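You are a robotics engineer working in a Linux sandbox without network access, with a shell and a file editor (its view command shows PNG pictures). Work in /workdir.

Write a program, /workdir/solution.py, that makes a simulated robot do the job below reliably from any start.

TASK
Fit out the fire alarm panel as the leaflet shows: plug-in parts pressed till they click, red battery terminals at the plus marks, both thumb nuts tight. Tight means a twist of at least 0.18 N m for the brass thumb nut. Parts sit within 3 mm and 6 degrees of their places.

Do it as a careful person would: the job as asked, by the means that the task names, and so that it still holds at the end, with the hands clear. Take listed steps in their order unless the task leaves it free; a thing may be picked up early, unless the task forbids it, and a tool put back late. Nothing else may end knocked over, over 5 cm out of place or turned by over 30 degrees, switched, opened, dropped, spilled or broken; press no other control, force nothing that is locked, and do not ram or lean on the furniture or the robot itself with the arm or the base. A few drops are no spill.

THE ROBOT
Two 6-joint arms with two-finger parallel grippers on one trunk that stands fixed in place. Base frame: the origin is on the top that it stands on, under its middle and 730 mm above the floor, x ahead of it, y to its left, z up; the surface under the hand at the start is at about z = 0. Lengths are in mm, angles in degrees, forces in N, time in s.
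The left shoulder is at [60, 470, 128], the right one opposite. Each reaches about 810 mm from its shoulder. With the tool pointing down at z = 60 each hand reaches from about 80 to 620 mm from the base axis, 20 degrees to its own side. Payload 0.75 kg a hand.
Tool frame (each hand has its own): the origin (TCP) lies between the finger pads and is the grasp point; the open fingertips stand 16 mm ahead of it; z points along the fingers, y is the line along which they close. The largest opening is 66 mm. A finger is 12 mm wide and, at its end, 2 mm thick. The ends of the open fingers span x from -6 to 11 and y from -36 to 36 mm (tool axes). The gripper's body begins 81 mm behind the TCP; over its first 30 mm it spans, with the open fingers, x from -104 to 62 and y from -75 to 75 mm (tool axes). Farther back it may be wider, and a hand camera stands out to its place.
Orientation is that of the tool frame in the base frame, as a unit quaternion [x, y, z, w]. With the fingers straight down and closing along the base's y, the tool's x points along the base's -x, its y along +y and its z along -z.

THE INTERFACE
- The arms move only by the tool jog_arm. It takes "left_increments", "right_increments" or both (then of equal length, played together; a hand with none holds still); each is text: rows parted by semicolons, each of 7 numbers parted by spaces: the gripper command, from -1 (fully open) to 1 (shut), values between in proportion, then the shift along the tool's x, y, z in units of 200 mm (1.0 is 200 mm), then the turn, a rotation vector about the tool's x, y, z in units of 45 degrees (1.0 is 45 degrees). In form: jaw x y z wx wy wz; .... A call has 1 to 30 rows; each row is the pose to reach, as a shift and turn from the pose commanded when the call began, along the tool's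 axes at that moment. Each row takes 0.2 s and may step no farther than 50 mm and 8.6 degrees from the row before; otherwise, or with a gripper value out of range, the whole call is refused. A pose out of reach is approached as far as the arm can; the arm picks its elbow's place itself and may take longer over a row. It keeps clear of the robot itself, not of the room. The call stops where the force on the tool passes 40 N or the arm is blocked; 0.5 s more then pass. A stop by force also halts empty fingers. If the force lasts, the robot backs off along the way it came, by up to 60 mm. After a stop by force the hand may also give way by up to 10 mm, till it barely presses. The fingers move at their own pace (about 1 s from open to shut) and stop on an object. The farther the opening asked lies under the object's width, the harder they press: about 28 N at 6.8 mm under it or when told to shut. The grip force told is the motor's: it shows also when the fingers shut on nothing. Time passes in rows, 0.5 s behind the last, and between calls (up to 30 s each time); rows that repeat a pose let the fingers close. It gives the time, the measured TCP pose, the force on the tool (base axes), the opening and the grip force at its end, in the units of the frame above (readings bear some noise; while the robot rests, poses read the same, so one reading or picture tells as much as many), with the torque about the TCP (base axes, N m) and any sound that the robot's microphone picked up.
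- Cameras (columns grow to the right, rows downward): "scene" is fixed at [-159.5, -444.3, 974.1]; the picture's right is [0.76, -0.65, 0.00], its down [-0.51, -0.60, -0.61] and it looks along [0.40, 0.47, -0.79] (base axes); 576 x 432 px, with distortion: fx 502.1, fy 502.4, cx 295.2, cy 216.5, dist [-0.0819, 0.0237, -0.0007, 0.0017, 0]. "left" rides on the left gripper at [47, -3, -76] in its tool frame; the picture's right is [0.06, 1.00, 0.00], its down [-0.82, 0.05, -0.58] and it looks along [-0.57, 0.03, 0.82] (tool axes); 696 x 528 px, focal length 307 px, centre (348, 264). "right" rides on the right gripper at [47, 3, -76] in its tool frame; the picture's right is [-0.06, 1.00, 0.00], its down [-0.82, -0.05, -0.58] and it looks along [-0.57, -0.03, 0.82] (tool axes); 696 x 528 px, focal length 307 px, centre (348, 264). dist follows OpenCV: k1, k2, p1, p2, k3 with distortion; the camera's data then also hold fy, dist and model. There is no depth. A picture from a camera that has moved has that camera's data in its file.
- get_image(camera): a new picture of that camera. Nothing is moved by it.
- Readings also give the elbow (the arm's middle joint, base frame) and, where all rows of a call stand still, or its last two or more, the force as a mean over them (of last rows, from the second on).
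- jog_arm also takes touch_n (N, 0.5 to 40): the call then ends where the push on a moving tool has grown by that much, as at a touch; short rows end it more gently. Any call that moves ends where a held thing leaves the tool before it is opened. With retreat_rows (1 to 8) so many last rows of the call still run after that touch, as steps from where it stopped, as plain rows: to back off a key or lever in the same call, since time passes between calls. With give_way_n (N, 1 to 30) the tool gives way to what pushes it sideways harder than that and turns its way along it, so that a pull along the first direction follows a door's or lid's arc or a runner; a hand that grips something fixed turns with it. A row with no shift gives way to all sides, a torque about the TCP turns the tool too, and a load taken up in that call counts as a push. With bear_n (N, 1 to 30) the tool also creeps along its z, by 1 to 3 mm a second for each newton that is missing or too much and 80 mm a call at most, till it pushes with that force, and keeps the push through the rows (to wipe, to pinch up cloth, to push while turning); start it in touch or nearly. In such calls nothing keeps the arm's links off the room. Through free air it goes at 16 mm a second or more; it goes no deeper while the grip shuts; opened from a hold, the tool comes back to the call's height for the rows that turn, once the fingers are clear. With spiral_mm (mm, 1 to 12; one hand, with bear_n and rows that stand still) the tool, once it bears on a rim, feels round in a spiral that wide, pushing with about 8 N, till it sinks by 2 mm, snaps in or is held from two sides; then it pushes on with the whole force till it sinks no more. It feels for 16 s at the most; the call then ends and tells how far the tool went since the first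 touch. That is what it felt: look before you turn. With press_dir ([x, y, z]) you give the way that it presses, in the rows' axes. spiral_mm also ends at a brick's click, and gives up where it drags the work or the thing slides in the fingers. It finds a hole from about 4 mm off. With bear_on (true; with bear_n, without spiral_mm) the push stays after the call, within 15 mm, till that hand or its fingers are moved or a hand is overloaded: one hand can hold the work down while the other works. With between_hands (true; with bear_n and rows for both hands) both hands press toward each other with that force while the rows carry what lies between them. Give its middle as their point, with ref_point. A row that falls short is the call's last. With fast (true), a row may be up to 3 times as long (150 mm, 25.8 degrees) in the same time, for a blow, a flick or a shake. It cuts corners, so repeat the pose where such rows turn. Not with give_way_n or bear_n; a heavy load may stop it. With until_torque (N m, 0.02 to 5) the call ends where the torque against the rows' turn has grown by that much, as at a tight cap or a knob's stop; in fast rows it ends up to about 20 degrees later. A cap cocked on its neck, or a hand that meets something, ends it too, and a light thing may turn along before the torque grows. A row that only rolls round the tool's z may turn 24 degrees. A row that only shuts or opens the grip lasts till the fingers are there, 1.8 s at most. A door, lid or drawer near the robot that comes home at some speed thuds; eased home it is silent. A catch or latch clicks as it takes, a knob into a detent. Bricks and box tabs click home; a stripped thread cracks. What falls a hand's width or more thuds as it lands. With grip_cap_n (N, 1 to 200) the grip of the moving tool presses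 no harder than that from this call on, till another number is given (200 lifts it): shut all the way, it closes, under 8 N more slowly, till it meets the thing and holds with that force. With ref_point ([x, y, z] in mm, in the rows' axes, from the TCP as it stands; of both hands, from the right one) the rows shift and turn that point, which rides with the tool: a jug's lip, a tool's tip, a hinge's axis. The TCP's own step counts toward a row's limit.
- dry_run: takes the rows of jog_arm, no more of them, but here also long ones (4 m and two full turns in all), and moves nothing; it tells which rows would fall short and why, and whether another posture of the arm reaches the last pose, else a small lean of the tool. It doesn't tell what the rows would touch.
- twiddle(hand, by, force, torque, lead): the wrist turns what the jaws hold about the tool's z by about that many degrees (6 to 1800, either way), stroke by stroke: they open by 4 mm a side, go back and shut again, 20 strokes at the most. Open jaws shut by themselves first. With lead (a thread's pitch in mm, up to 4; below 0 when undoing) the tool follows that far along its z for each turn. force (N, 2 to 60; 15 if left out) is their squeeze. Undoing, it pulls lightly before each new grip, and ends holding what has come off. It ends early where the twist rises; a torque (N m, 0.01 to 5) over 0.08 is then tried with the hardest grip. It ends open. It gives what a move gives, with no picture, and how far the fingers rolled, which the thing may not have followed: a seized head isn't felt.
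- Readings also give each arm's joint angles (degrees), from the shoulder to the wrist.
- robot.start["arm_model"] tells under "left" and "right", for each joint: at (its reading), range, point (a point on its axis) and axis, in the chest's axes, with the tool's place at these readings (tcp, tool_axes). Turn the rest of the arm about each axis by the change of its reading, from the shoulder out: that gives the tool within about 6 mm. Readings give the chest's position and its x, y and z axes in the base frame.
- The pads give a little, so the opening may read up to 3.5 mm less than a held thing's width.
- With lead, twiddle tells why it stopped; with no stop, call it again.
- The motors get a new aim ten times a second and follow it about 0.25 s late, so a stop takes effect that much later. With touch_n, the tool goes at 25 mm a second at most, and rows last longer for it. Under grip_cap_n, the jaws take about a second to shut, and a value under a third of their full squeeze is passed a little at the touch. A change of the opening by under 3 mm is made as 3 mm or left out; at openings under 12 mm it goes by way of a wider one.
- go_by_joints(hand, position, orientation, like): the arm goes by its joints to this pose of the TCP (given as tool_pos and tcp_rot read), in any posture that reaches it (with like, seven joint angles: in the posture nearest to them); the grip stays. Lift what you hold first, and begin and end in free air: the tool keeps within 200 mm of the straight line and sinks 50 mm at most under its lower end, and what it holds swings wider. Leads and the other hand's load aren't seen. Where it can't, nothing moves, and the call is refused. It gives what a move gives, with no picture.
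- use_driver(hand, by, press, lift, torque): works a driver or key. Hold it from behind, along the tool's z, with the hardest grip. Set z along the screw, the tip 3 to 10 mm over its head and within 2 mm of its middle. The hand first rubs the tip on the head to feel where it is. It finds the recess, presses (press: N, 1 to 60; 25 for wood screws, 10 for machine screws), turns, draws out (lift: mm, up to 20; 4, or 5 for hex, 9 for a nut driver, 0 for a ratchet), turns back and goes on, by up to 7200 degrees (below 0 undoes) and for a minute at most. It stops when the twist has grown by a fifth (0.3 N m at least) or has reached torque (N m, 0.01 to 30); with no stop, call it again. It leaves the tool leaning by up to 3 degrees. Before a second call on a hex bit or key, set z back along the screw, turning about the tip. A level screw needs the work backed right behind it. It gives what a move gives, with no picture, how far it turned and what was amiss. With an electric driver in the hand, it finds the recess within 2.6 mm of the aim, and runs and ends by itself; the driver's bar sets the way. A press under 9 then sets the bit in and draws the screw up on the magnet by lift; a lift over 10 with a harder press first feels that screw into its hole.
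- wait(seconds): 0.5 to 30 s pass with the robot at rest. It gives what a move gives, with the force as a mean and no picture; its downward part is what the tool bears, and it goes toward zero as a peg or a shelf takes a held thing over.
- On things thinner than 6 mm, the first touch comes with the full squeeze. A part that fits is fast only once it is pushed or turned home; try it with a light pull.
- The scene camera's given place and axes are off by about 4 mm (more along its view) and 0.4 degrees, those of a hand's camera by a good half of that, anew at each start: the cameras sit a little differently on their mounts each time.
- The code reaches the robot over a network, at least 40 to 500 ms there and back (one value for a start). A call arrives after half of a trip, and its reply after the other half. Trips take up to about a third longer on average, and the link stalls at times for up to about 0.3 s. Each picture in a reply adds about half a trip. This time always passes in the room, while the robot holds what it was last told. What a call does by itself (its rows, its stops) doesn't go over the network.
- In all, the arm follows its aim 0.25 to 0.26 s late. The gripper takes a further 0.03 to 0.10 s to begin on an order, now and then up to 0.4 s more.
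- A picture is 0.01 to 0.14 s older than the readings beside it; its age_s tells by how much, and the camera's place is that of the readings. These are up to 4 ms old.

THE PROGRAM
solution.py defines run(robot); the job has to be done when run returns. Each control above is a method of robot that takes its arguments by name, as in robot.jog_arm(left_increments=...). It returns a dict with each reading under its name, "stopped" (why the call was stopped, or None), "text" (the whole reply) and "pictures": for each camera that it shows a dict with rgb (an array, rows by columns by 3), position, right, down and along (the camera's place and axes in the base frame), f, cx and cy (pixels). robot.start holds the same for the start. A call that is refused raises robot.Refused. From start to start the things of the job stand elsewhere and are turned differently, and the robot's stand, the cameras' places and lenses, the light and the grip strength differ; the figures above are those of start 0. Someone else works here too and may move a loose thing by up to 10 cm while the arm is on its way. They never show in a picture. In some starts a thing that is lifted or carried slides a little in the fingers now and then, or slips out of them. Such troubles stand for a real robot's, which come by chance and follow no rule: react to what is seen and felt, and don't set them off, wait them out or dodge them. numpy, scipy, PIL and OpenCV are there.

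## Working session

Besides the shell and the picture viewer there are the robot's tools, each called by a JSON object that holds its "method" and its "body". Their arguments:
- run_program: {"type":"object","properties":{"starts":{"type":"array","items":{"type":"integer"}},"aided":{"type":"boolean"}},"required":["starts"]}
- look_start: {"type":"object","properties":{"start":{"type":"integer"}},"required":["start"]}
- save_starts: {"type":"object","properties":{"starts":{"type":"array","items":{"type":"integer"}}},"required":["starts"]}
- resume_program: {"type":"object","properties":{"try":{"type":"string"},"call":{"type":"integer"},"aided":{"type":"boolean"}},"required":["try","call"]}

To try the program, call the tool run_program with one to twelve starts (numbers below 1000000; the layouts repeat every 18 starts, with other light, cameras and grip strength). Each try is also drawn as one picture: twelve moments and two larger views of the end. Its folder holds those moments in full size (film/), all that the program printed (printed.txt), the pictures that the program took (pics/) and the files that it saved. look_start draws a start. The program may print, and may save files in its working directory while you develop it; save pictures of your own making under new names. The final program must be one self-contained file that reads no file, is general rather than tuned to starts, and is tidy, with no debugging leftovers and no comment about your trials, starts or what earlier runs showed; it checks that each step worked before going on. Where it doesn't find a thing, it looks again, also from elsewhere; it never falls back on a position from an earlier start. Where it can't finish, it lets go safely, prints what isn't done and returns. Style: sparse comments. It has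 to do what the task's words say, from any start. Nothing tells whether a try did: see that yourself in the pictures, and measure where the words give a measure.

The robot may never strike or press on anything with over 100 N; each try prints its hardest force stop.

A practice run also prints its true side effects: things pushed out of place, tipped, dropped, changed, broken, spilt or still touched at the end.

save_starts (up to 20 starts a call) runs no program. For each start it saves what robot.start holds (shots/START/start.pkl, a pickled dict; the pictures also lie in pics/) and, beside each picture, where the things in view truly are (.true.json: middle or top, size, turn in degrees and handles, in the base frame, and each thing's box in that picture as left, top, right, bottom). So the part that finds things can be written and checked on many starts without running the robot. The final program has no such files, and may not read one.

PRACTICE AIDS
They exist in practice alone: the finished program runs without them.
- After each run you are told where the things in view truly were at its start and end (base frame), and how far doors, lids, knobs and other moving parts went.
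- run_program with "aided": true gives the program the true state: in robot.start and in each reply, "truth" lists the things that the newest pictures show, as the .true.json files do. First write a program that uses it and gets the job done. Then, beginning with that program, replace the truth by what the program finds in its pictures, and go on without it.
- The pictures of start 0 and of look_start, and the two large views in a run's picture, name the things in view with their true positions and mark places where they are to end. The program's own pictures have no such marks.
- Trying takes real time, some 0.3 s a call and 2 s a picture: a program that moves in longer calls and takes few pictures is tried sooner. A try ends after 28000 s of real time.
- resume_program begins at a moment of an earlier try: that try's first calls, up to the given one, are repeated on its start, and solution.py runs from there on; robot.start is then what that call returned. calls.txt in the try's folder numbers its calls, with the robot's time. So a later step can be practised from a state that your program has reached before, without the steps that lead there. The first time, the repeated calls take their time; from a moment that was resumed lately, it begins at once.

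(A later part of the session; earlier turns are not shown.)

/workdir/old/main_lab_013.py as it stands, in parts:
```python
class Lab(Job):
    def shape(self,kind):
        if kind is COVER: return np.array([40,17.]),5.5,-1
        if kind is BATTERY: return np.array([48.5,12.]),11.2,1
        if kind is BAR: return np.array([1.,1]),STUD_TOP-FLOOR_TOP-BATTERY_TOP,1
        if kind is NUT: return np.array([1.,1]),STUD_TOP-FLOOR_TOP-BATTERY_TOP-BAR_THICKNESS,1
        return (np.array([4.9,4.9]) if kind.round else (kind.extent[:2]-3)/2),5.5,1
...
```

{"method": "run_program", "body": {"starts": [1878,1879,1880,1881,1882,1883,1884,1885,1886,1887,1888,1889], "aided": false}}

```text
start 1878: the program ran to its end; ended at 2207 s after 888 calls; force stops 0; side effects: none; picture: runs/025_start1878/film.png
truly, at the start (base frame, mm): standby battery middle [371.0, -93.0, 29.0], turned -78.0 degrees; standby battery middle [357.0, -200.0, 29.0], turned 146.0 degrees; red clamp bar middle [97.0, -137.0, 5.0], turned -54.0 degrees; red zone module middle [440.0, 443.0, 9.0], turned 146.0 degrees; green terminal plug middle [83.0, 136.0, 8.0], turned -95.0 degrees; yellow zone module middle [330.0, 413.0, 9.0], turned -147.0 degrees; green terminal plug middle [205.0, 243.0, 8.0], turned 50.0 degrees; green zone module middle [490.0, 455.0, 9.0], turned -177.0 degrees; green terminal plug middle [175.0, 43.0, 8.0], turned -44.0 degrees; blue zone module middle [57.0, 312.0, 9.0], turned -18.0 degrees; green terminal plug middle [137.0, 93.0, 8.0], turned 165.0 degrees; purple fuse middle [243.0, 519.0, 6.0], turned -106.0 degrees; orange fuse middle [248.0, 382.0, 6.0], turned -177.0 degrees; brown fuse middle [155.0, 359.0, 6.0], turned 41.0 degrees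; white relay middle [306.0, 570.0, 11.0], turned 113.0 degrees; white relay middle [254.0, 439.0, 11.0], turned 134.0 degrees
truly, at the end (base frame, mm): standby battery middle [341.0, 71.0, 33.0], turned -90.0 degrees; standby battery middle [340.0, 25.0, 32.0], turned -90.0 degrees; red clamp bar middle [340.0, 48.0, 61.0], turned -91.0 degrees; red zone module middle [395.0, 282.0, 30.0], turned 90.0 degrees; green terminal plug middle [338.0, 242.0, 21.0], turned -90.0 degrees; yellow zone module middle [395.0, 242.0, 30.0], turned 90.0 degrees; green terminal plug middle [338.0, 162.0, 21.0], turned 90.0 degrees; green zone module middle [395.0, 202.0, 30.0], turned -90.0 degrees; green terminal plug middle [338.0, 282.0, 21.0], turned 90.0 degrees; blue zone module middle [395.0, 162.0, 30.0], turned 90.0 degrees; green terminal plug middle [338.0, 202.0, 21.0], turned 90.0 degrees; purple fuse middle [282.0, 280.0, 26.0], turned 90.0 degrees; orange fuse middle [282.0, 252.0, 26.0], turned -90.0 degrees; brown fuse middle [282.0, 224.0, 26.0], turned -89.0 degrees; white relay middle [282.0, 178.0, 28.0], turned -90.0 degrees; white relay middle [282.0, 137.0, 28.0], turned -90.0 degrees
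Trying again because the hand does not get to the brown fuse.
Trying again because the hand does not get to the brown fuse.
Thumb nut tightened with 0.28 N m.
Thumb nut tightened with 0.32 N m.
Thumb nut tightened with 0.29 N m.
The panel is fitted out.

start 1879: the program ran to its end; ended at 1927 s after 882 calls; force stops 0; side effects: none; picture: runs/025_start1879/film.png
truly, at the start (base frame, mm): standby battery middle [345.0, -257.0, 29.0], turned -174.0 degrees; standby battery middle [509.0, -326.0, 29.0], turned -92.0 degrees; red clamp bar middle [278.0, -286.0, 5.0], turned -103.0 degrees; red zone module middle [379.0, 279.0, 9.0], turned 69.0 degrees; green terminal plug middle [182.0, 60.0, 8.0], turned -103.0 degrees; yellow zone module middle [533.0, 244.0, 9.0], turned -166.0 degrees; green terminal plug middle [256.0, 91.0, 8.0], turned 8.0 degrees; green zone module middle [397.0, 409.0, 9.0], turned 171.0 degrees; green terminal plug middle [175.0, -54.0, 8.0], turned -88.0 degrees; blue zone module middle [183.0, 221.0, 9.0], turned 37.0 degrees; green terminal plug middle [276.0, -55.0, 11.0], turned -92.0 degrees; purple fuse middle [313.0, 193.0, 6.0], turned 6.0 degrees; orange fuse middle [118.0, 153.0, 6.0], turned 65.0 degrees; brown fuse middle [525.0, 362.0, 6.0], turned 142.0 degrees; white relay middle [126.0, 101.0, 11.0], turned 7.0 degrees; white relay middle [186.0, 112.0, 11.0], turned -77.0 degrees
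truly, at the end (base frame, mm): standby battery middle [391.0, -80.0, 33.0], turned -90.0 degrees; standby battery middle [391.0, -124.0, 32.0], turned -90.0 degrees; red clamp bar middle [391.0, -102.0, 61.0], turned -90.0 degrees; red zone module middle [445.0, 132.0, 30.0], turned 90.0 degrees; green terminal plug middle [388.0, 92.0, 21.0], turned -90.0 degrees; yellow zone module middle [445.0, 92.0, 30.0], turned 90.0 degrees; green terminal plug middle [388.0, 52.0, 21.0], turned -90.0 degrees; green zone module middle [445.0, 52.0, 30.0], turned 90.0 degrees; green terminal plug middle [388.0, 132.0, 21.0], turned -91.0 degrees; blue zone module middle [445.0, 12.0, 30.0], turned 90.0 degrees; green terminal plug middle [388.0, 12.0, 21.0], turned -89.0 degrees; purple fuse middle [332.0, 130.0, 26.0], turned 90.0 degrees; orange fuse middle [332.0, 102.0, 26.0], turned -90.0 degrees; brown fuse middle [332.0, 74.0, 26.0], turned -90.0 degrees; white relay middle [332.0, 28.0, 28.0], turned 90.0 degrees; white relay middle [332.0, -13.0, 28.0], turned -90.0 degrees
Trying again because the brown fuse is not where it was.
Trying again because the buzzer is not where it was.
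Thumb nut tightened with 0.28 N m.
Thumb nut tightened with 0.34 N m.
Thumb nut tightened with 0.32 N m.
The panel is fitted out.

start 1880: the program ran to its end; ended at 2274 s after 1014 calls; force stops 0; side effects: none; picture: runs/025_start1880/film.png
truly, at the start (base frame, mm): standby battery middle [411.0, -268.0, 29.0], turned 26.0 degrees; standby battery middle [306.0, -355.0, 29.0], turned 6.0 degrees; red clamp bar middle [112.0, -175.0, 5.0], turned 67.0 degrees; red zone module middle [398.0, 315.0, 9.0], turned 105.0 degrees; green terminal plug middle [203.0, 127.0, 8.0], turned -2.0 degrees; yellow zone module middle [443.0, 225.0, 9.0], turned 88.0 degrees; green terminal plug middle [216.0, 42.0, 8.0], turned -94.0 degrees; green zone module middle [558.0, 288.0, 9.0], turned -171.0 degrees; green terminal plug middle [161.0, 107.0, 8.0], turned -107.0 degrees; blue zone module middle [231.0, 190.0, 9.0], turned -7.0 degrees; green terminal plug middle [152.0, -57.0, 8.0], turned -164.0 degrees; purple fuse middle [232.0, -55.0, 6.0], turned 43.0 degrees; orange fuse middle [351.0, 431.0, 6.0], turned -106.0 degrees; brown fuse middle [204.0, 366.0, 6.0], turned -102.0 degrees; white relay middle [484.0, 315.0, 11.0], turned -123.0 degrees; white relay middle [205.0, 310.0, 11.0], turned 3.0 degrees
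truly, at the end (base frame, mm): standby battery middle [390.0, -81.0, 33.0], turned -90.0 degrees; standby battery middle [389.0, -125.0, 32.0], turned -89.0 degrees; red clamp bar middle [390.0, -102.0, 61.0], turned 89.0 degrees; red zone module middle [445.0, 132.0, 30.0], turned 90.0 degrees; green terminal plug middle [388.0, 52.0, 21.0], turned -91.0 degrees; yellow zone module middle [445.0, 92.0, 30.0], turned 90.0 degrees; green terminal plug middle [388.0, 12.0, 21.0], turned -90.0 degrees; green zone module middle [445.0, 52.0, 30.0], turned 90.0 degrees; green terminal plug middle [388.0, 92.0, 21.0], turned -90.0 degrees; blue zone module middle [445.0, 12.0, 30.0], turned 90.0 degrees; green terminal plug middle [388.0, 132.0, 21.0], turned -90.0 degrees; purple fuse middle [332.0, 130.0, 26.0], turned 90.0 degrees; orange fuse middle [332.0, 102.0, 26.0], turned 90.0 degrees; brown fuse middle [332.0, 74.0, 26.0], turned -90.0 degrees; white relay middle [332.0, 28.0, 28.0], turned -90.0 degrees; white relay middle [332.0, -13.0, 28.0], turned 90.0 degrees
Trying again because the terminal plug is not where it was.
Trying again because the left arm was stopped in row 14 (left hand): the held thing left the tool; the commanded pose is now the measured one.
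Trying again because the buzzer is not where it was.
Trying again because the right arm was stopped in row 5 (right hand): the held thing left the tool; the commanded pose is now the measured one.
Trying again because the battery is not where it was.
Trying again because the right arm was stopped in row 30 (right hand): the held thing left the tool; the commanded pose is now the measured one.
Trying again because the right arm was stopped in row 6 (right hand): the held thing left the tool; the commanded pose is now the measured one.
Thumb nut tightened with 0.27 N m.
Thumb nut tightened with 0.28 N m.
Thumb nut tightened with 0.26 N m.
Thumb nut tightened with 0.30 N m.
The panel is fitted out.

start 1881: the program ran to its end; ended at 2117 s after 913 calls; force stops 0; side effects: none; picture: runs/025_start1881/film.png
truly, at the start (base frame, mm): standby battery middle [305.0, -285.0, 29.0], turned -176.0 degrees; standby battery middle [469.0, -235.0, 29.0], turned -30.0 degrees; red clamp bar middle [196.0, -290.0, 5.0], turned -25.0 degrees; red zone module middle [262.0, 354.0, 9.0], turned -41.0 degrees; green terminal plug middle [227.0, 95.0, 8.0], turned -128.0 degrees; yellow zone module middle [617.0, 412.0, 9.0], turned 136.0 degrees; green terminal plug middle [258.0, -16.0, 8.0], turned -131.0 degrees; green zone module middle [258.0, 210.0, 9.0], turned -103.0 degrees; green terminal plug middle [228.0, -89.0, 8.0], turned -171.0 degrees; blue zone module middle [62.0, 204.0, 9.0], turned -138.0 degrees; green terminal plug middle [176.0, 37.0, 8.0], turned 26.0 degrees; purple fuse middle [436.0, 196.0, 6.0], turned 93.0 degrees; orange fuse middle [473.0, 451.0, 6.0], turned -90.0 degrees; brown fuse middle [152.0, 82.0, 6.0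], turned 14.0 degrees; white relay middle [112.0, 131.0, 11.0], turned -93.0 degrees; white relay middle [450.0, 248.0, 11.0], turned -142.0 degrees
truly, at the end (base frame, mm): standby battery middle [391.0, -125.0, 32.0], turned -90.0 degrees; standby battery middle [390.0, -80.0, 33.0], turned -90.0 degrees; red clamp bar middle [390.0, -103.0, 61.0], turned 90.0 degrees; red zone module middle [445.0, 132.0, 30.0], turned -90.0 degrees; green terminal plug middle [388.0, 52.0, 21.0], turned 90.0 degrees; yellow zone module middle [445.0, 92.0, 30.0], turned -90.0 degrees; green terminal plug middle [388.0, 12.0, 21.0], turned -90.0 degrees; green zone module middle [445.0, 52.0, 30.0], turned -90.0 degrees; green terminal plug middle [388.0, 132.0, 21.0], turned 90.0 degrees; blue zone module middle [445.0, 12.0, 30.0], turned -90.0 degrees; green terminal plug middle [388.0, 92.0, 21.0], turned 90.0 degrees; purple fuse middle [332.0, 130.0, 26.0], turned 91.0 degrees; orange fuse middle [332.0, 102.0, 26.0], turned -90.0 degrees; brown fuse middle [332.0, 74.0, 26.0], turned 91.0 degrees; white relay middle [332.0, -13.0, 28.0], turned 90.0 degrees; white relay middle [332.0, 28.0, 28.0], turned 91.0 degrees
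Trying again because the buzzer does not go into its place.
Thumb nut tightened with 0.27 N m.
Thumb nut tightened with 0.29 N m.
Thumb nut tightened with 0.28 N m.
The panel is fitted out.

start 1882: the program ran to its end; ended at 1894 s after 862 calls; force stops 0; side effects: none; picture: runs/025_start1882/film.png
truly, at the start (base frame, mm): standby battery middle [392.0, -234.0, 29.0], turned -133.0 degrees; standby battery middle [372.0, -346.0, 29.0], turned -32.0 degrees; red clamp bar middle [276.0, -305.0, 5.0], turned 59.0 degrees; red zone module middle [553.0, 209.0, 9.0], turned -34.0 degrees; green terminal plug middle [260.0, 191.0, 8.0], turned 156.0 degrees; yellow zone module middle [240.0, 248.0, 9.0], turned -173.0 degrees; green terminal plug middle [258.0, 76.0, 8.0], turned 58.0 degrees; green zone module middle [153.0, 323.0, 9.0], turned -52.0 degrees; green terminal plug middle [248.0, -89.0, 8.0], turned 98.0 degrees; green terminal plug middle [226.0, -13.0, 8.0], turned -34.0 degrees; purple fuse middle [348.0, 316.0, 6.0], turned 140.0 degrees; orange fuse middle [490.0, 272.0, 6.0], turned 175.0 degrees; brown fuse middle [144.0, 167.0, 6.0], turned 163.0 degrees; white relay middle [97.0, 85.0, 11.0], turned -175.0 degrees; white relay middle [393.0, 251.0, 11.0], turned 89.0 degrees; black buzzer middle [326.0, 220.0, 11.0], turned -20.0 degrees
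truly, at the end (base frame, mm): standby battery middle [390.0, -80.0, 33.0], turned -90.0 degrees; standby battery middle [390.0, -125.0, 32.0], turned -90.0 degrees; red clamp bar middle [390.0, -102.0, 61.0], turned 90.0 degrees; red zone module middle [445.0, 132.0, 30.0], turned -90.0 degrees; green terminal plug middle [388.0, 92.0, 21.0], turned 90.0 degrees; yellow zone module middle [445.0, 92.0, 30.0], turned -90.0 degrees; green terminal plug middle [388.0, 52.0, 21.0], turned -90.0 degrees; green zone module middle [445.0, 52.0, 30.0], turned -90.0 degrees; green terminal plug middle [388.0, 132.0, 21.0], turned -90.0 degrees; blue zone module middle [445.0, 12.0, 30.0], turned -90.0 degrees; green terminal plug middle [388.0, 12.0, 21.0], turned -92.0 degrees; purple fuse middle [332.0, 130.0, 26.0], turned 90.0 degrees; orange fuse middle [332.0, 102.0, 26.0], turned 90.0 degrees; brown fuse middle [332.0, 74.0, 26.0], turned 90.0 degrees; white relay middle [332.0, -13.0, 28.0], turned -91.0 degrees; white relay middle [332.0, 28.0, 28.0], turned 90.0 degrees
Trying again because the green zone module is not where it was.
Trying again because the right arm was stopped in row 1 (right hand): the held thing left the tool; the commanded pose is now the measured one.
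Thumb nut tightened with 0.28 N m.
Thumb nut tightened with 0.36 N m.
Thumb nut tightened with 0.30 N m.
The panel is fitted out.

start 1883: the program ran to its end; ended at 1783 s after 841 calls; force stops 0; side effects: none; picture: runs/025_start1883/film.png
truly, at the start (base frame, mm): standby battery middle [364.0, -213.0, 29.0], turned -86.0 degrees; standby battery middle [486.0, -274.0, 29.0], turned -124.0 degrees; red clamp bar middle [218.0, -252.0, 5.0], turned -2.0 degrees; red zone module middle [438.0, 290.0, 9.0], turned 19.0 degrees; green terminal plug middle [140.0, 129.0, 8.0], turned 49.0 degrees; yellow zone module middle [241.0, 199.0, 9.0], turned -83.0 degrees; green terminal plug middle [219.0, 77.0, 8.0], turned 87.0 degrees; green zone module middle [344.0, 453.0, 9.0], turned -164.0 degrees; green terminal plug middle [253.0, -21.0, 8.0], turned -141.0 degrees; blue zone module middle [325.0, 217.0, 9.0], turned -102.0 degrees; green terminal plug middle [132.0, -60.0, 8.0], turned 102.0 degrees; purple fuse middle [176.0, 78.0, 6.0], turned 100.0 degrees; orange fuse middle [462.0, 215.0, 6.0], turned 65.0 degrees; brown fuse middle [257.0, 262.0, 6.0], turned -88.0 degrees; white relay middle [586.0, 342.0, 11.0], turned 60.0 degrees; white relay middle [342.0, 339.0, 11.0], turned 105.0 degrees
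truly, at the end (base frame, mm): standby battery middle [391.0, -79.0, 33.0], turned -90.0 degrees; standby battery middle [390.0, -125.0, 32.0], turned -90.0 degrees; red clamp bar middle [390.0, -103.0, 61.0], turned 89.0 degrees; red zone module middle [445.0, 132.0, 30.0], turned 90.0 degrees; green terminal plug middle [388.0, 92.0, 21.0], turned -89.0 degrees; yellow zone module middle [445.0, 92.0, 30.0], turned -90.0 degrees; green terminal plug middle [388.0, 52.0, 21.0], turned 90.0 degrees; green zone module middle [445.0, 52.0, 30.0], turned -90.0 degrees; green terminal plug middle [388.0, 12.0, 21.0], turned -89.0 degrees; blue zone module middle [445.0, 12.0, 30.0], turned 90.0 degrees; green terminal plug middle [388.0, 132.0, 21.0], turned -90.0 degrees; purple fuse middle [332.0, 130.0, 26.0], turned -90.0 degrees; orange fuse middle [332.0, 102.0, 26.0], turned 90.0 degrees; brown fuse middle [332.0, 74.0, 26.0], turned -90.0 degrees; white relay middle [332.0, 28.0, 28.0], turned 90.0 degrees; white relay middle [332.0, -13.0, 28.0], turned 90.0 degrees
Trying again because the buzzer does not go into its place.
Thumb nut tightened with 0.28 N m.
Thumb nut tightened with 0.29 N m.
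Thumb nut tightened with 0.27 N m.
The panel is fitted out.

start 1884: the program ran to its end; ended at 1879 s after 854 calls; force stops 0; side effects: none; picture: runs/025_start1884/film.png
truly, at the start (base frame, mm): standby battery middle [272.0, -230.0, 29.0], turned -135.0 degrees; standby battery middle [442.0, -232.0, 29.0], turned -45.0 degrees; red clamp bar middle [559.0, -315.0, 5.0], turned 31.0 degrees; red zone module middle [186.0, 282.0, 9.0], turned -50.0 degrees; green terminal plug middle [216.0, 134.0, 8.0], turned -35.0 degrees; yellow zone module middle [424.0, 255.0, 9.0], turned -66.0 degrees; green terminal plug middle [263.0, 37.0, 8.0], turned 80.0 degrees; green zone module middle [562.0, 254.0, 9.0], turned -144.0 degrees; green terminal plug middle [182.0, 80.0, 8.0], turned -33.0 degrees; blue zone module middle [512.0, 331.0, 9.0], turned 25.0 degrees; green terminal plug middle [175.0, -66.0, 8.0], turned -177.0 degrees; purple fuse middle [430.0, 352.0, 6.0], turned 135.0 degrees; orange fuse middle [162.0, -13.0, 6.0], turned 41.0 degrees; white relay middle [282.0, 344.0, 11.0], turned 144.0 degrees; white relay middle [266.0, 213.0, 11.0], turned 126.0 degrees; black buzzer middle [480.0, 427.0, 11.0], turned 110.0 degrees
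truly, at the end (base frame, mm): standby battery middle [389.0, -126.0, 32.0], turned -90.0 degrees; standby battery middle [390.0, -79.0, 33.0], turned -90.0 degrees; red clamp bar middle [389.0, -102.0, 61.0], turned 90.0 degrees; red zone module middle [445.0, 132.0, 30.0], turned 90.0 degrees; green terminal plug middle [388.0, 52.0, 21.0], turned 90.0 degrees; yellow zone module middle [445.0, 92.0, 30.0], turned 90.0 degrees; green terminal plug middle [388.0, 12.0, 21.0], turned 90.0 degrees; green zone module middle [445.0, 52.0, 30.0], turned 90.0 degrees; green terminal plug middle [388.0, 92.0, 21.0], turned -90.0 degrees; blue zone module middle [445.0, 12.0, 30.0], turned 90.0 degrees; green terminal plug middle [388.0, 132.0, 21.0], turned -91.0 degrees; purple fuse middle [332.0, 130.0, 26.0], turned -90.0 degrees; orange fuse middle [332.0, 102.0, 26.0], turned 90.0 degrees; brown fuse middle [332.0, 74.0, 26.0], turned 90.0 degrees; white relay middle [332.0, 28.0, 28.0], turned 89.0 degrees; white relay middle [332.0, -13.0, 28.0], turned 90.0 degrees
Trying again because the hand does not get to the brown fuse.
Trying again because the hand does not get to the brown fuse.
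Thumb nut tightened with 0.27 N m.
Thumb nut tightened with 0.28 N m.
Thumb nut tightened with 0.31 N m.
The panel is fitted out.

start 1885: the program ran to its end; ended at 1844 s after 803 calls; force stops 0; side effects: none; picture: runs/025_start1885/film.png
truly, at the start (base frame, mm): standby battery middle [397.0, -138.0, 29.0], turned 0.0 degrees; standby battery middle [333.0, -249.0, 29.0], turned 95.0 degrees; red clamp bar middle [181.0, -116.0, 5.0], turned 2.0 degrees; red zone module middle [499.0, 400.0, 9.0], turned 131.0 degrees; green terminal plug middle [296.0, 327.0, 8.0], turned 88.0 degrees; yellow zone module middle [445.0, 510.0, 9.0], turned 114.0 degrees; green terminal plug middle [190.0, 160.0, 8.0], turned -139.0 degrees; green zone module middle [449.0, 315.0, 9.0], turned -107.0 degrees; green terminal plug middle [173.0, 4.0, 8.0], turned -107.0 degrees; blue zone module middle [280.0, 469.0, 9.0], turned 119.0 degrees; green terminal plug middle [143.0, 46.0, 8.0], turned 161.0 degrees; purple fuse middle [219.0, 354.0, 6.0], turned 130.0 degrees; orange fuse middle [343.0, 287.0, 6.0], turned 101.0 degrees; brown fuse middle [592.0, 394.0, 6.0], turned -118.0 degrees; white relay middle [70.0, 218.0, 11.0], turned -155.0 degrees; white relay middle [349.0, 435.0, 11.0], turned 53.0 degrees
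truly, at the end (base frame, mm): standby battery middle [390.0, 20.0, 33.0], turned -90.0 degrees; standby battery middle [391.0, -25.0, 32.0], turned -90.0 degrees; red clamp bar middle [391.0, -2.0, 61.0], turned 90.0 degrees; red zone module middle [445.0, 232.0, 30.0], turned 90.0 degrees; green terminal plug middle [388.0, 152.0, 21.0], turned -90.0 degrees; yellow zone module middle [445.0, 192.0, 30.0], turned -90.0 degrees; green terminal plug middle [388.0, 112.0, 21.0], turned -90.0 degrees; green zone module middle [445.0, 152.0, 30.0], turned 90.0 degrees; green terminal plug middle [388.0, 232.0, 21.0], turned -90.0 degrees; blue zone module middle [445.0, 112.0, 30.0], turned -90.0 degrees; green terminal plug middle [388.0, 192.0, 21.0], turned -90.0 degrees; purple fuse middle [332.0, 230.0, 26.0], turned 90.0 degrees; orange fuse middle [332.0, 202.0, 26.0], turned 90.0 degrees; brown fuse middle [332.0, 174.0, 26.0], turned -90.0 degrees; white relay middle [332.0, 87.0, 28.0], turned -90.0 degrees; white relay middle [332.0, 128.0, 28.0], turned 90.0 degrees
Thumb nut tightened with 0.29 N m.
Thumb nut tightened with 0.28 N m.
Thumb nut tightened with 0.31 N m.
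The panel is fitted out.

start 1886: the program ran to its end; ended at 1771 s after 866 calls; force stops 0; side effects: none; picture: runs/025_start1886/film.png
truly, at the start (base frame, mm): standby battery middle [473.0, -205.0, 29.0], turned -40.0 degrees; standby battery middle [491.0, -342.0, 29.0], turned -120.0 degrees; red clamp bar middle [316.0, -273.0, 5.0], turned -57.0 degrees; red zone module middle [385.0, 251.0, 9.0], turned -94.0 degrees; green terminal plug middle [128.0, 238.0, 8.0], turned -22.0 degrees; yellow zone module middle [337.0, 328.0, 9.0], turned 105.0 degrees; green terminal plug middle [243.0, 97.0, 8.0], turned 24.0 degrees; green zone module middle [566.0, 414.0, 9.0], turned -43.0 degrees; green terminal plug middle [108.0, -11.0, 8.0], turned -87.0 degrees; blue zone module middle [490.0, 224.0, 9.0], turned -77.0 degrees; green terminal plug middle [173.0, 50.0, 8.0], turned 24.0 degrees; purple fuse middle [290.0, 429.0, 6.0], turned 173.0 degrees; orange fuse middle [147.0, 110.0, 6.0], turned 1.0 degrees; brown fuse middle [250.0, 147.0, 6.0], turned -83.0 degrees; white relay middle [81.0, 331.0, 11.0], turned 99.0 degrees; white relay middle [569.0, 265.0, 11.0], turned -4.0 degrees
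truly, at the end (base frame, mm): standby battery middle [391.0, -79.0, 33.0], turned -90.0 degrees; standby battery middle [391.0, -124.0, 32.0], turned -90.0 degrees; red clamp bar middle [390.0, -103.0, 61.0], turned -90.0 degrees; red zone module middle [445.0, 132.0, 30.0], turned 90.0 degrees; green terminal plug middle [388.0, 132.0, 21.0], turned 90.0 degrees; yellow zone module middle [445.0, 92.0, 30.0], turned 90.0 degrees; green terminal plug middle [388.0, 12.0, 21.0], turned -90.0 degrees; green zone module middle [445.0, 52.0, 30.0], turned -90.0 degrees; green terminal plug middle [388.0, 92.0, 21.0], turned -90.0 degrees; blue zone module middle [445.0, 12.0, 30.0], turned -90.0 degrees; green terminal plug middle [388.0, 52.0, 21.0], turned -90.0 degrees; purple fuse middle [332.0, 130.0, 26.0], turned -90.0 degrees; orange fuse middle [332.0, 102.0, 26.0], turned 90.0 degrees; brown fuse middle [332.0, 74.0, 26.0], turned -89.0 degrees; white relay middle [332.0, 28.0, 28.0], turned -89.0 degrees; white relay middle [332.0, -13.0, 28.0], turned 90.0 degrees
Trying again because the orange fuse is not where it was.
Thumb nut tightened with 0.27 N m.
Thumb nut tightened with 0.28 N m.
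Thumb nut tightened with 0.29 N m.
The panel is fitted out.

start 1887: the program ran to its end; ended at 1810 s after 820 calls; force stops 0; side effects: none; picture: runs/025_start1887/film.png
truly, at the start (base frame, mm): standby battery middle [381.0, -242.0, 29.0], turned -102.0 degrees; standby battery middle [479.0, -362.0, 29.0], turned -64.0 degrees; red clamp bar middle [234.0, -209.0, 5.0], turned 94.0 degrees; red zone module middle [364.0, 440.0, 9.0], turned 60.0 degrees; green terminal plug middle [353.0, 214.0, 8.0], turned 113.0 degrees; yellow zone module middle [160.0, 259.0, 9.0], turned 169.0 degrees; green terminal plug middle [242.0, 162.0, 8.0], turned -22.0 degrees; green zone module middle [286.0, 282.0, 9.0], turned 141.0 degrees; green terminal plug middle [248.0, 67.0, 8.0], turned 174.0 degrees; blue zone module middle [150.0, 181.0, 9.0], turned 159.0 degrees; green terminal plug middle [236.0, -95.0, 8.0], turned 127.0 degrees; purple fuse middle [489.0, 364.0, 6.0], turned 142.0 degrees; orange fuse middle [137.0, -29.0, 6.0], turned 17.0 degrees; brown fuse middle [410.0, 318.0, 6.0], turned 54.0 degrees; white relay middle [162.0, 68.0, 11.0], turned 40.0 degrees; white relay middle [501.0, 292.0, 11.0], turned 0.0 degrees
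truly, at the end (base frame, mm): standby battery middle [391.0, -79.0, 33.0], turned -90.0 degrees; standby battery middle [391.0, -124.0, 32.0], turned -90.0 degrees; red clamp bar middle [390.0, -102.0, 61.0], turned 90.0 degrees; red zone module middle [445.0, 132.0, 30.0], turned -90.0 degrees; yellow zone module middle [445.0, 92.0, 30.0], turned -90.0 degrees; green terminal plug middle [388.0, 92.0, 21.0], turned -90.0 degrees; green zone module middle [445.0, 52.0, 30.0], turned -89.0 degrees; green terminal plug middle [388.0, 12.0, 21.0], turned 90.0 degrees; blue zone module middle [445.0, 12.0, 30.0], turned 90.0 degrees; green terminal plug middle [388.0, 132.0, 21.0], turned 90.0 degrees; purple fuse middle [332.0, 130.0, 26.0], turned 91.0 degrees; orange fuse middle [332.0, 102.0, 26.0], turned 90.0 degrees; brown fuse middle [332.0, 74.0, 26.0], turned 91.0 degrees; white relay middle [332.0, -13.0, 28.0], turned -90.0 degrees; white relay middle [332.0, 28.0, 28.0], turned 90.0 degrees; black buzzer middle [402.0, -20.0, 23.0], turned -38.0 degrees
Thumb nut tightened with 0.27 N m.
Thumb nut tightened with 0.38 N m.
Thumb nut tightened with 0.32 N m.
The panel is fitted out.

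start 1888: the program ran to its end; ended at 2412 s after 952 calls; force stops 0; side effects: none; picture: runs/025_start1888/film.png
truly, at the start (base frame, mm): standby battery middle [292.0, -258.0, 29.0], turned -76.0 degrees; standby battery middle [272.0, -410.0, 29.0], turned -91.0 degrees; red clamp bar middle [474.0, -249.0, 5.0], turned -166.0 degrees; red zone module middle [246.0, 295.0, 9.0], turned -150.0 degrees; green terminal plug middle [177.0, 133.0, 8.0], turned 111.0 degrees; yellow zone module middle [228.0, 222.0, 9.0], turned 109.0 degrees; green terminal plug middle [92.0, 165.0, 8.0], turned -18.0 degrees; green zone module middle [388.0, 194.0, 9.0], turned -3.0 degrees; green terminal plug middle [119.0, 93.0, 8.0], turned -128.0 degrees; blue zone module middle [361.0, 436.0, 9.0], turned 46.0 degrees; green terminal plug middle [177.0, -47.0, 8.0], turned -104.0 degrees; purple fuse middle [486.0, 283.0, 6.0], turned 134.0 degrees; orange fuse middle [181.0, 292.0, 6.0], turned -143.0 degrees; brown fuse middle [420.0, 257.0, 6.0], turned 25.0 degrees; white relay middle [315.0, 271.0, 11.0], turned 95.0 degrees; white relay middle [130.0, 263.0, 11.0], turned 102.0 degrees
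truly, at the end (base frame, mm): standby battery middle [339.0, -80.0, 33.0], turned -90.0 degrees; standby battery middle [341.0, -125.0, 32.0], turned -90.0 degrees; red clamp bar middle [340.0, -102.0, 61.0], turned -90.0 degrees; red zone module middle [395.0, 132.0, 30.0], turned -90.0 degrees; green terminal plug middle [338.0, 52.0, 21.0], turned -90.0 degrees; yellow zone module middle [395.0, 92.0, 30.0], turned 90.0 degrees; green terminal plug middle [338.0, 132.0, 21.0], turned 90.0 degrees; green zone module middle [395.0, 52.0, 30.0], turned 90.0 degrees; green terminal plug middle [338.0, 92.0, 21.0], turned -90.0 degrees; blue zone module middle [395.0, 12.0, 30.0], turned -90.0 degrees; green terminal plug middle [338.0, 12.0, 21.0], turned -90.0 degrees; purple fuse middle [282.0, 130.0, 26.0], turned 90.0 degrees; orange fuse middle [282.0, 102.0, 26.0], turned -90.0 degrees; brown fuse middle [282.0, 74.0, 26.0], turned 90.0 degrees; white relay middle [282.0, -13.0, 28.0], turned 90.0 degrees; white relay middle [282.0, 28.0, 28.0], turned 90.0 degrees
Trying again because the terminal plug is not where it was.
Trying again because the relay is not where it was.
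Thumb nut tightened with 0.26 N m.
Thumb nut tightened with 0.32 N m.
Thumb nut tightened with 0.32 N m.
The panel is fitted out.

start 1889: the program ran to its end; ended at 2044 s after 934 calls; force stops 0; side effects: none; picture: runs/025_start1889/film.png
truly, at the start (base frame, mm): standby battery middle [373.0, -223.0, 29.0], turned -93.0 degrees; standby battery middle [475.0, -295.0, 29.0], turned 153.0 degrees; red clamp bar middle [354.0, -348.0, 5.0], turned -39.0 degrees; red zone module middle [256.0, 276.0, 9.0], turned 152.0 degrees; green terminal plug middle [168.0, 145.0, 8.0], turned 149.0 degrees; yellow zone module middle [281.0, 418.0, 9.0], turned 98.0 degrees; green terminal plug middle [190.0, 33.0, 8.0], turned -103.0 degrees; green terminal plug middle [125.0, -20.0, 8.0], turned 180.0 degrees; blue zone module middle [331.0, 338.0, 9.0], turned 24.0 degrees; green terminal plug middle [191.0, -120.0, 8.0], turned 76.0 degrees; purple fuse middle [195.0, 93.0, 6.0], turned 36.0 degrees; orange fuse middle [360.0, 259.0, 6.0], turned -79.0 degrees; brown fuse middle [412.0, 373.0, 6.0], turned 159.0 degrees; white relay middle [98.0, 125.0, 11.0], turned 109.0 degrees; white relay middle [135.0, 269.0, 11.0], turned 92.0 degrees; black buzzer middle [481.0, 309.0, 11.0], turned 66.0 degrees
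truly, at the end (base frame, mm): standby battery middle [341.0, -80.0, 33.0], turned -90.0 degrees; standby battery middle [341.0, -125.0, 32.0], turned -90.0 degrees; red clamp bar middle [341.0, -102.0, 61.0], turned 90.0 degrees; red zone module middle [395.0, 132.0, 30.0], turned -90.0 degrees; green terminal plug middle [338.0, 52.0, 21.0], turned 90.0 degrees; yellow zone module middle [395.0, 92.0, 30.0], turned 90.0 degrees; green terminal plug middle [338.0, 12.0, 21.0], turned 90.0 degrees; green zone module middle [395.0, 52.0, 30.0], turned 90.0 degrees; green terminal plug middle [338.0, 92.0, 21.0], turned -90.0 degrees; blue zone module middle [395.0, 12.0, 30.0], turned 90.0 degrees; green terminal plug middle [338.0, 132.0, 21.0], turned -90.0 degrees; orange fuse middle [282.0, 102.0, 26.0], turned 90.0 degrees; brown fuse middle [282.0, 74.0, 26.0], turned 90.0 degrees; white relay middle [282.0, -13.0, 28.0], turned 90.0 degrees; white relay middle [282.0, 28.0, 28.0], turned 90.0 degrees; black buzzer middle [352.0, -20.0, 23.0], turned -65.0 degrees
Trying again because the left arm was stopped in row 5 (left hand): the held thing left the tool; the commanded pose is now the measured one.
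Trying again because the left arm was stopped in row 19 (left hand): the held thing left the tool; the commanded pose is now the measured one.
Trying again because the left arm was stopped in row 8 (left hand): the held thing left the tool; the commanded pose is now the measured one.
Trying again because the thumb nut is not where it was.
Thumb nut tightened with 0.27 N m.
Thumb nut tightened with 0.29 N m.
Thumb nut tightened with 0.27 N m.
The panel is fitted out.
```

```bash
cd /workdir && cmp solution.py old/final_025.py && ls runs/025_start1878 runs/025_start1878/film && ls runs/025_start1878/pics | tail -8 && tail -12 runs/025_start1878/calls.txt | cut -c1-160; cat runs/025_start1878/printed.txt
```

```text
runs/025_start1878:
calls.txt
film
film.png
pics
printed.txt
solution.py

runs/025_start1878/film:
00_0s.png
01_67s.png
02_143s.png
03_229s.png
04_363s.png
05_502s.png
06_774s.png
07_1009s.png
08_1242s.png
09_1539s.png
10_1802s.png
11_2207s.png
813_right.json
813_right.png
816_right.json
816_right.png
830_right.json
830_right.png
887_right.json
887_right.png
877 2185.5 s jog_arm
878 2186.8 s jog_arm
879 2188.5 s jog_arm
880 2189.7 s jog_arm
881 2191.2 s jog_arm
882 2192.9 s jog_arm
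883 2194.4 s jog_arm
884 2196.1 s jog_arm
885 2197.7 s jog_arm
886 2199.2 s jog_arm
887 2201.0 s jog_arm
888 2206.8 s jog_arm
Trying again because the hand does not get to the brown fuse.
Trying again because the hand does not get to the brown fuse.
Thumb nut tightened with 0.28 N m.
Thumb nut tightened with 0.32 N m.
Thumb nut tightened with 0.29 N m.
The panel is fitted out.
```

```bash
cd /workdir && cat > dev/ends.py <<'EOF'
"""End-of-run crops of the panel from the scene camera, and the last hand pictures."""
import sys, glob, json, cv2, numpy as np
runs = sorted(glob.glob('runs/%s' % sys.argv[1]))
tiles = []
for r in runs:
    im = cv2.imread(sorted(glob.glob(r + '/film/*.png'))[-1])
    g = im.astype(int); m = ((g[..., 1] - g[..., 0] > 12) & (g[..., 1] - g[..., 2] > 15)).astype(np.uint8)
    m = cv2.morphologyEx(m, cv2.MORPH_CLOSE, np.ones((9, 9), np.uint8))
    n, lab, st, c = cv2.connectedComponentsWithStats(m); k = 1 + st[1:, 4].argmax(); x, y = c[k].astype(int)
    s = im.shape[1] / 576
    crop = im[max(int(y - 62 * s), 0):int(y + 88 * s), max(int(x - 68 * s), 0):int(x + 102 * s)]
    crop = cv2.resize(crop, (510, 450), interpolation=cv2.INTER_CUBIC)
    cv2.putText(crop, r[-4:], (5, 25), 0, 0.9, (0, 255, 255), 2); tiles.append(crop)
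print(im.shape)
for i in range(0, len(tiles), 6):
    t = tiles[i:i + 6]; t += [t[0] * 0] * (6 - len(t))
    cv2.imwrite('/tmp/ends%d.png' % (i // 6), np.vstack([np.hstack(t[:3]), np.hstack(t[3:])]))
EOF
python3 dev/ends.py '025_*'
```

```text
(400, 640, 3)
```

View /tmp/ends0.png

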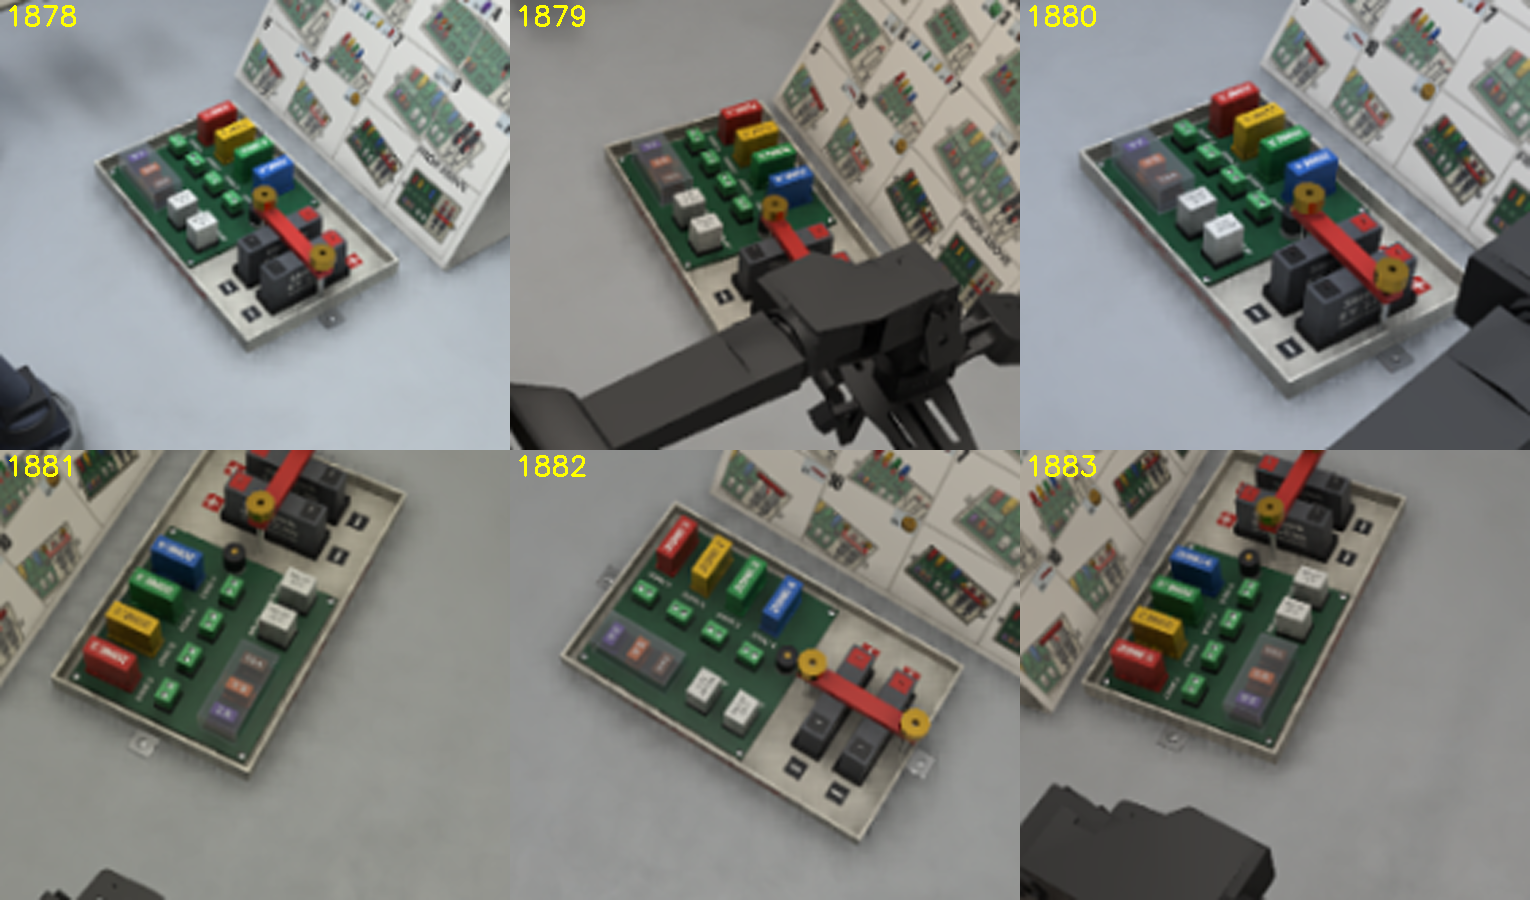

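View /tmp/ends1.png

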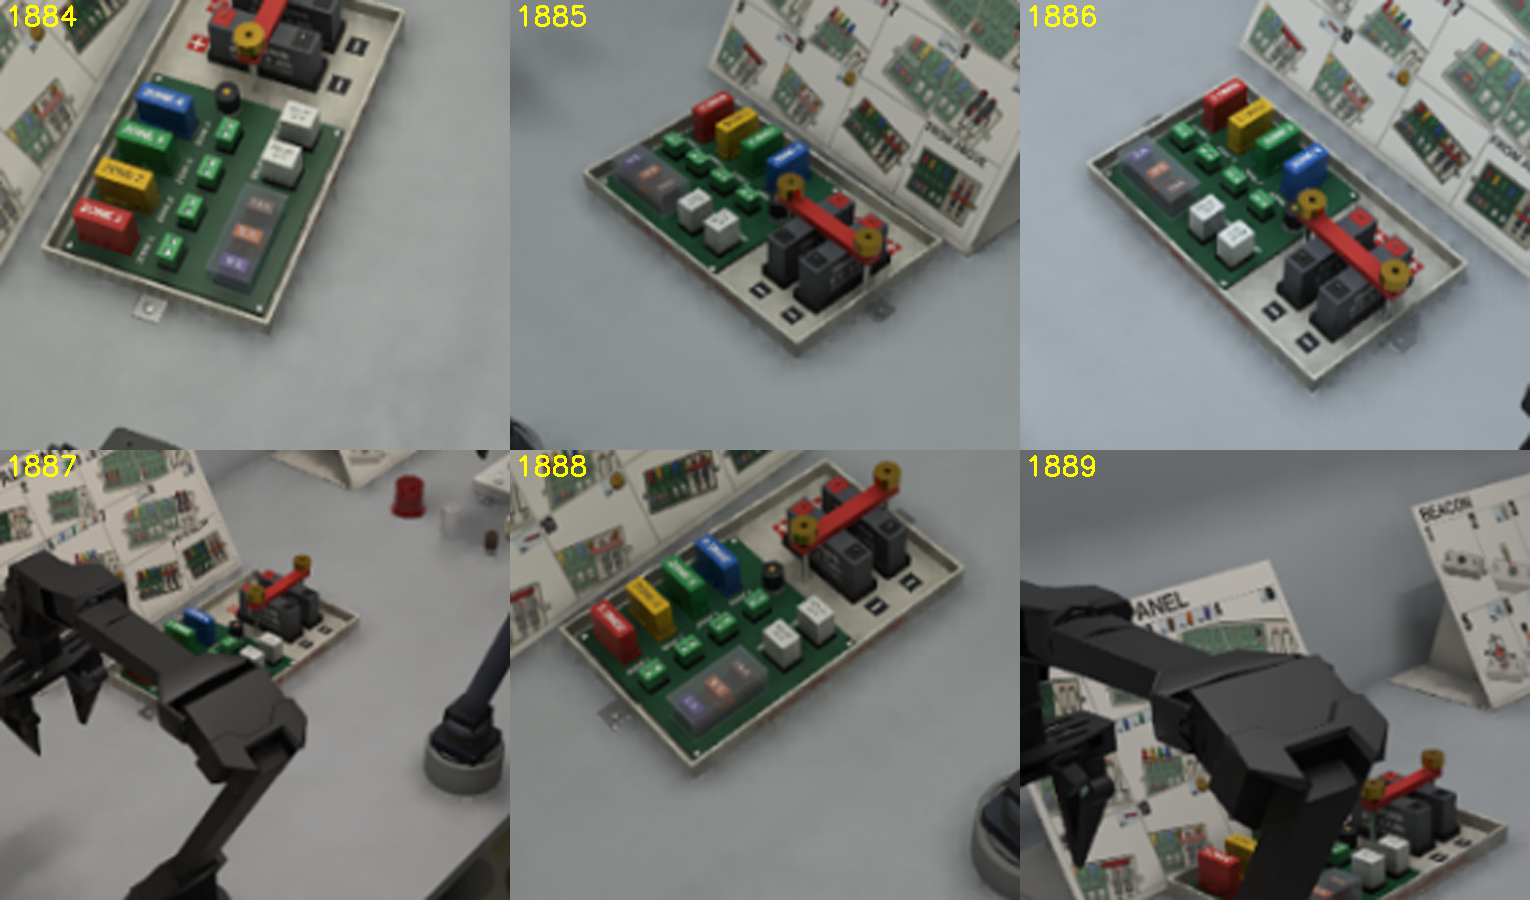

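```bash
cd /workdir && python3 - <<'EOF'
import glob, cv2, numpy as np
runs = sorted(glob.glob('runs/025_*'))
for part, chosen in enumerate((runs[:6], runs[6:])):
    tiles = []
    for r in chosen:
        pics = sorted(glob.glob(r + '/pics/*.png'), key=lambda p: int(p.split('/')[-1].split('_')[0]))
        print(r[-4:], [p.split('/')[-1][:-4] for p in pics[-6:]])
        for p in (pics[-3], pics[-2]):
            im = cv2.resize(cv2.imread(p), (464, 352), interpolation=cv2.INTER_AREA)
            cv2.putText(im, r[-4:] + ' ' + p.split('/')[-1][:-4], (5, 22), 0, 0.7, (0, 255, 255), 2); tiles.append(im)
    cv2.imwrite('/tmp/hand%d.png' % part, np.vstack([np.hstack(tiles[i:i + 4]) for i in range(0, 12, 4)]))
EOF
```

```text
1878 ['803_left', '809_right', '813_right', '816_right', '830_right', '887_right']
1879 ['775_right', '820_right', '825_right', '829_right', '831_right', '881_right']
1880 ['912_right', '915_right', '917_right', '921_right', '924_right', '979_right']
1881 ['792_right', '835_right', '840_right', '844_right', '846_right', '900_right']
1882 ['751_right', '792_right', '797_right', '801_right', '804_right', '858_right']
1883 ['743_right', '787_right', '792_right', '796_right', '799_right', '850_right']
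1884 ['750_right', '791_right', '796_right', '800_right', '802_right', '860_right']
1885 ['684_left', '727_left', '733_right', '738_right', '740_right', '801_right']
1886 ['755_right', '804_right', '808_right', '813_right', '816_right', '872_right']
1887 ['703_right', '751_right', '755_right', '759_right', '762_right', '814_right']
1888 ['839_right', '885_right', '890_right', '895_right', '897_right', '950_right']
1889 ['793_right', '838_right', '842_right', '847_right', '849_right', '901_right']
```

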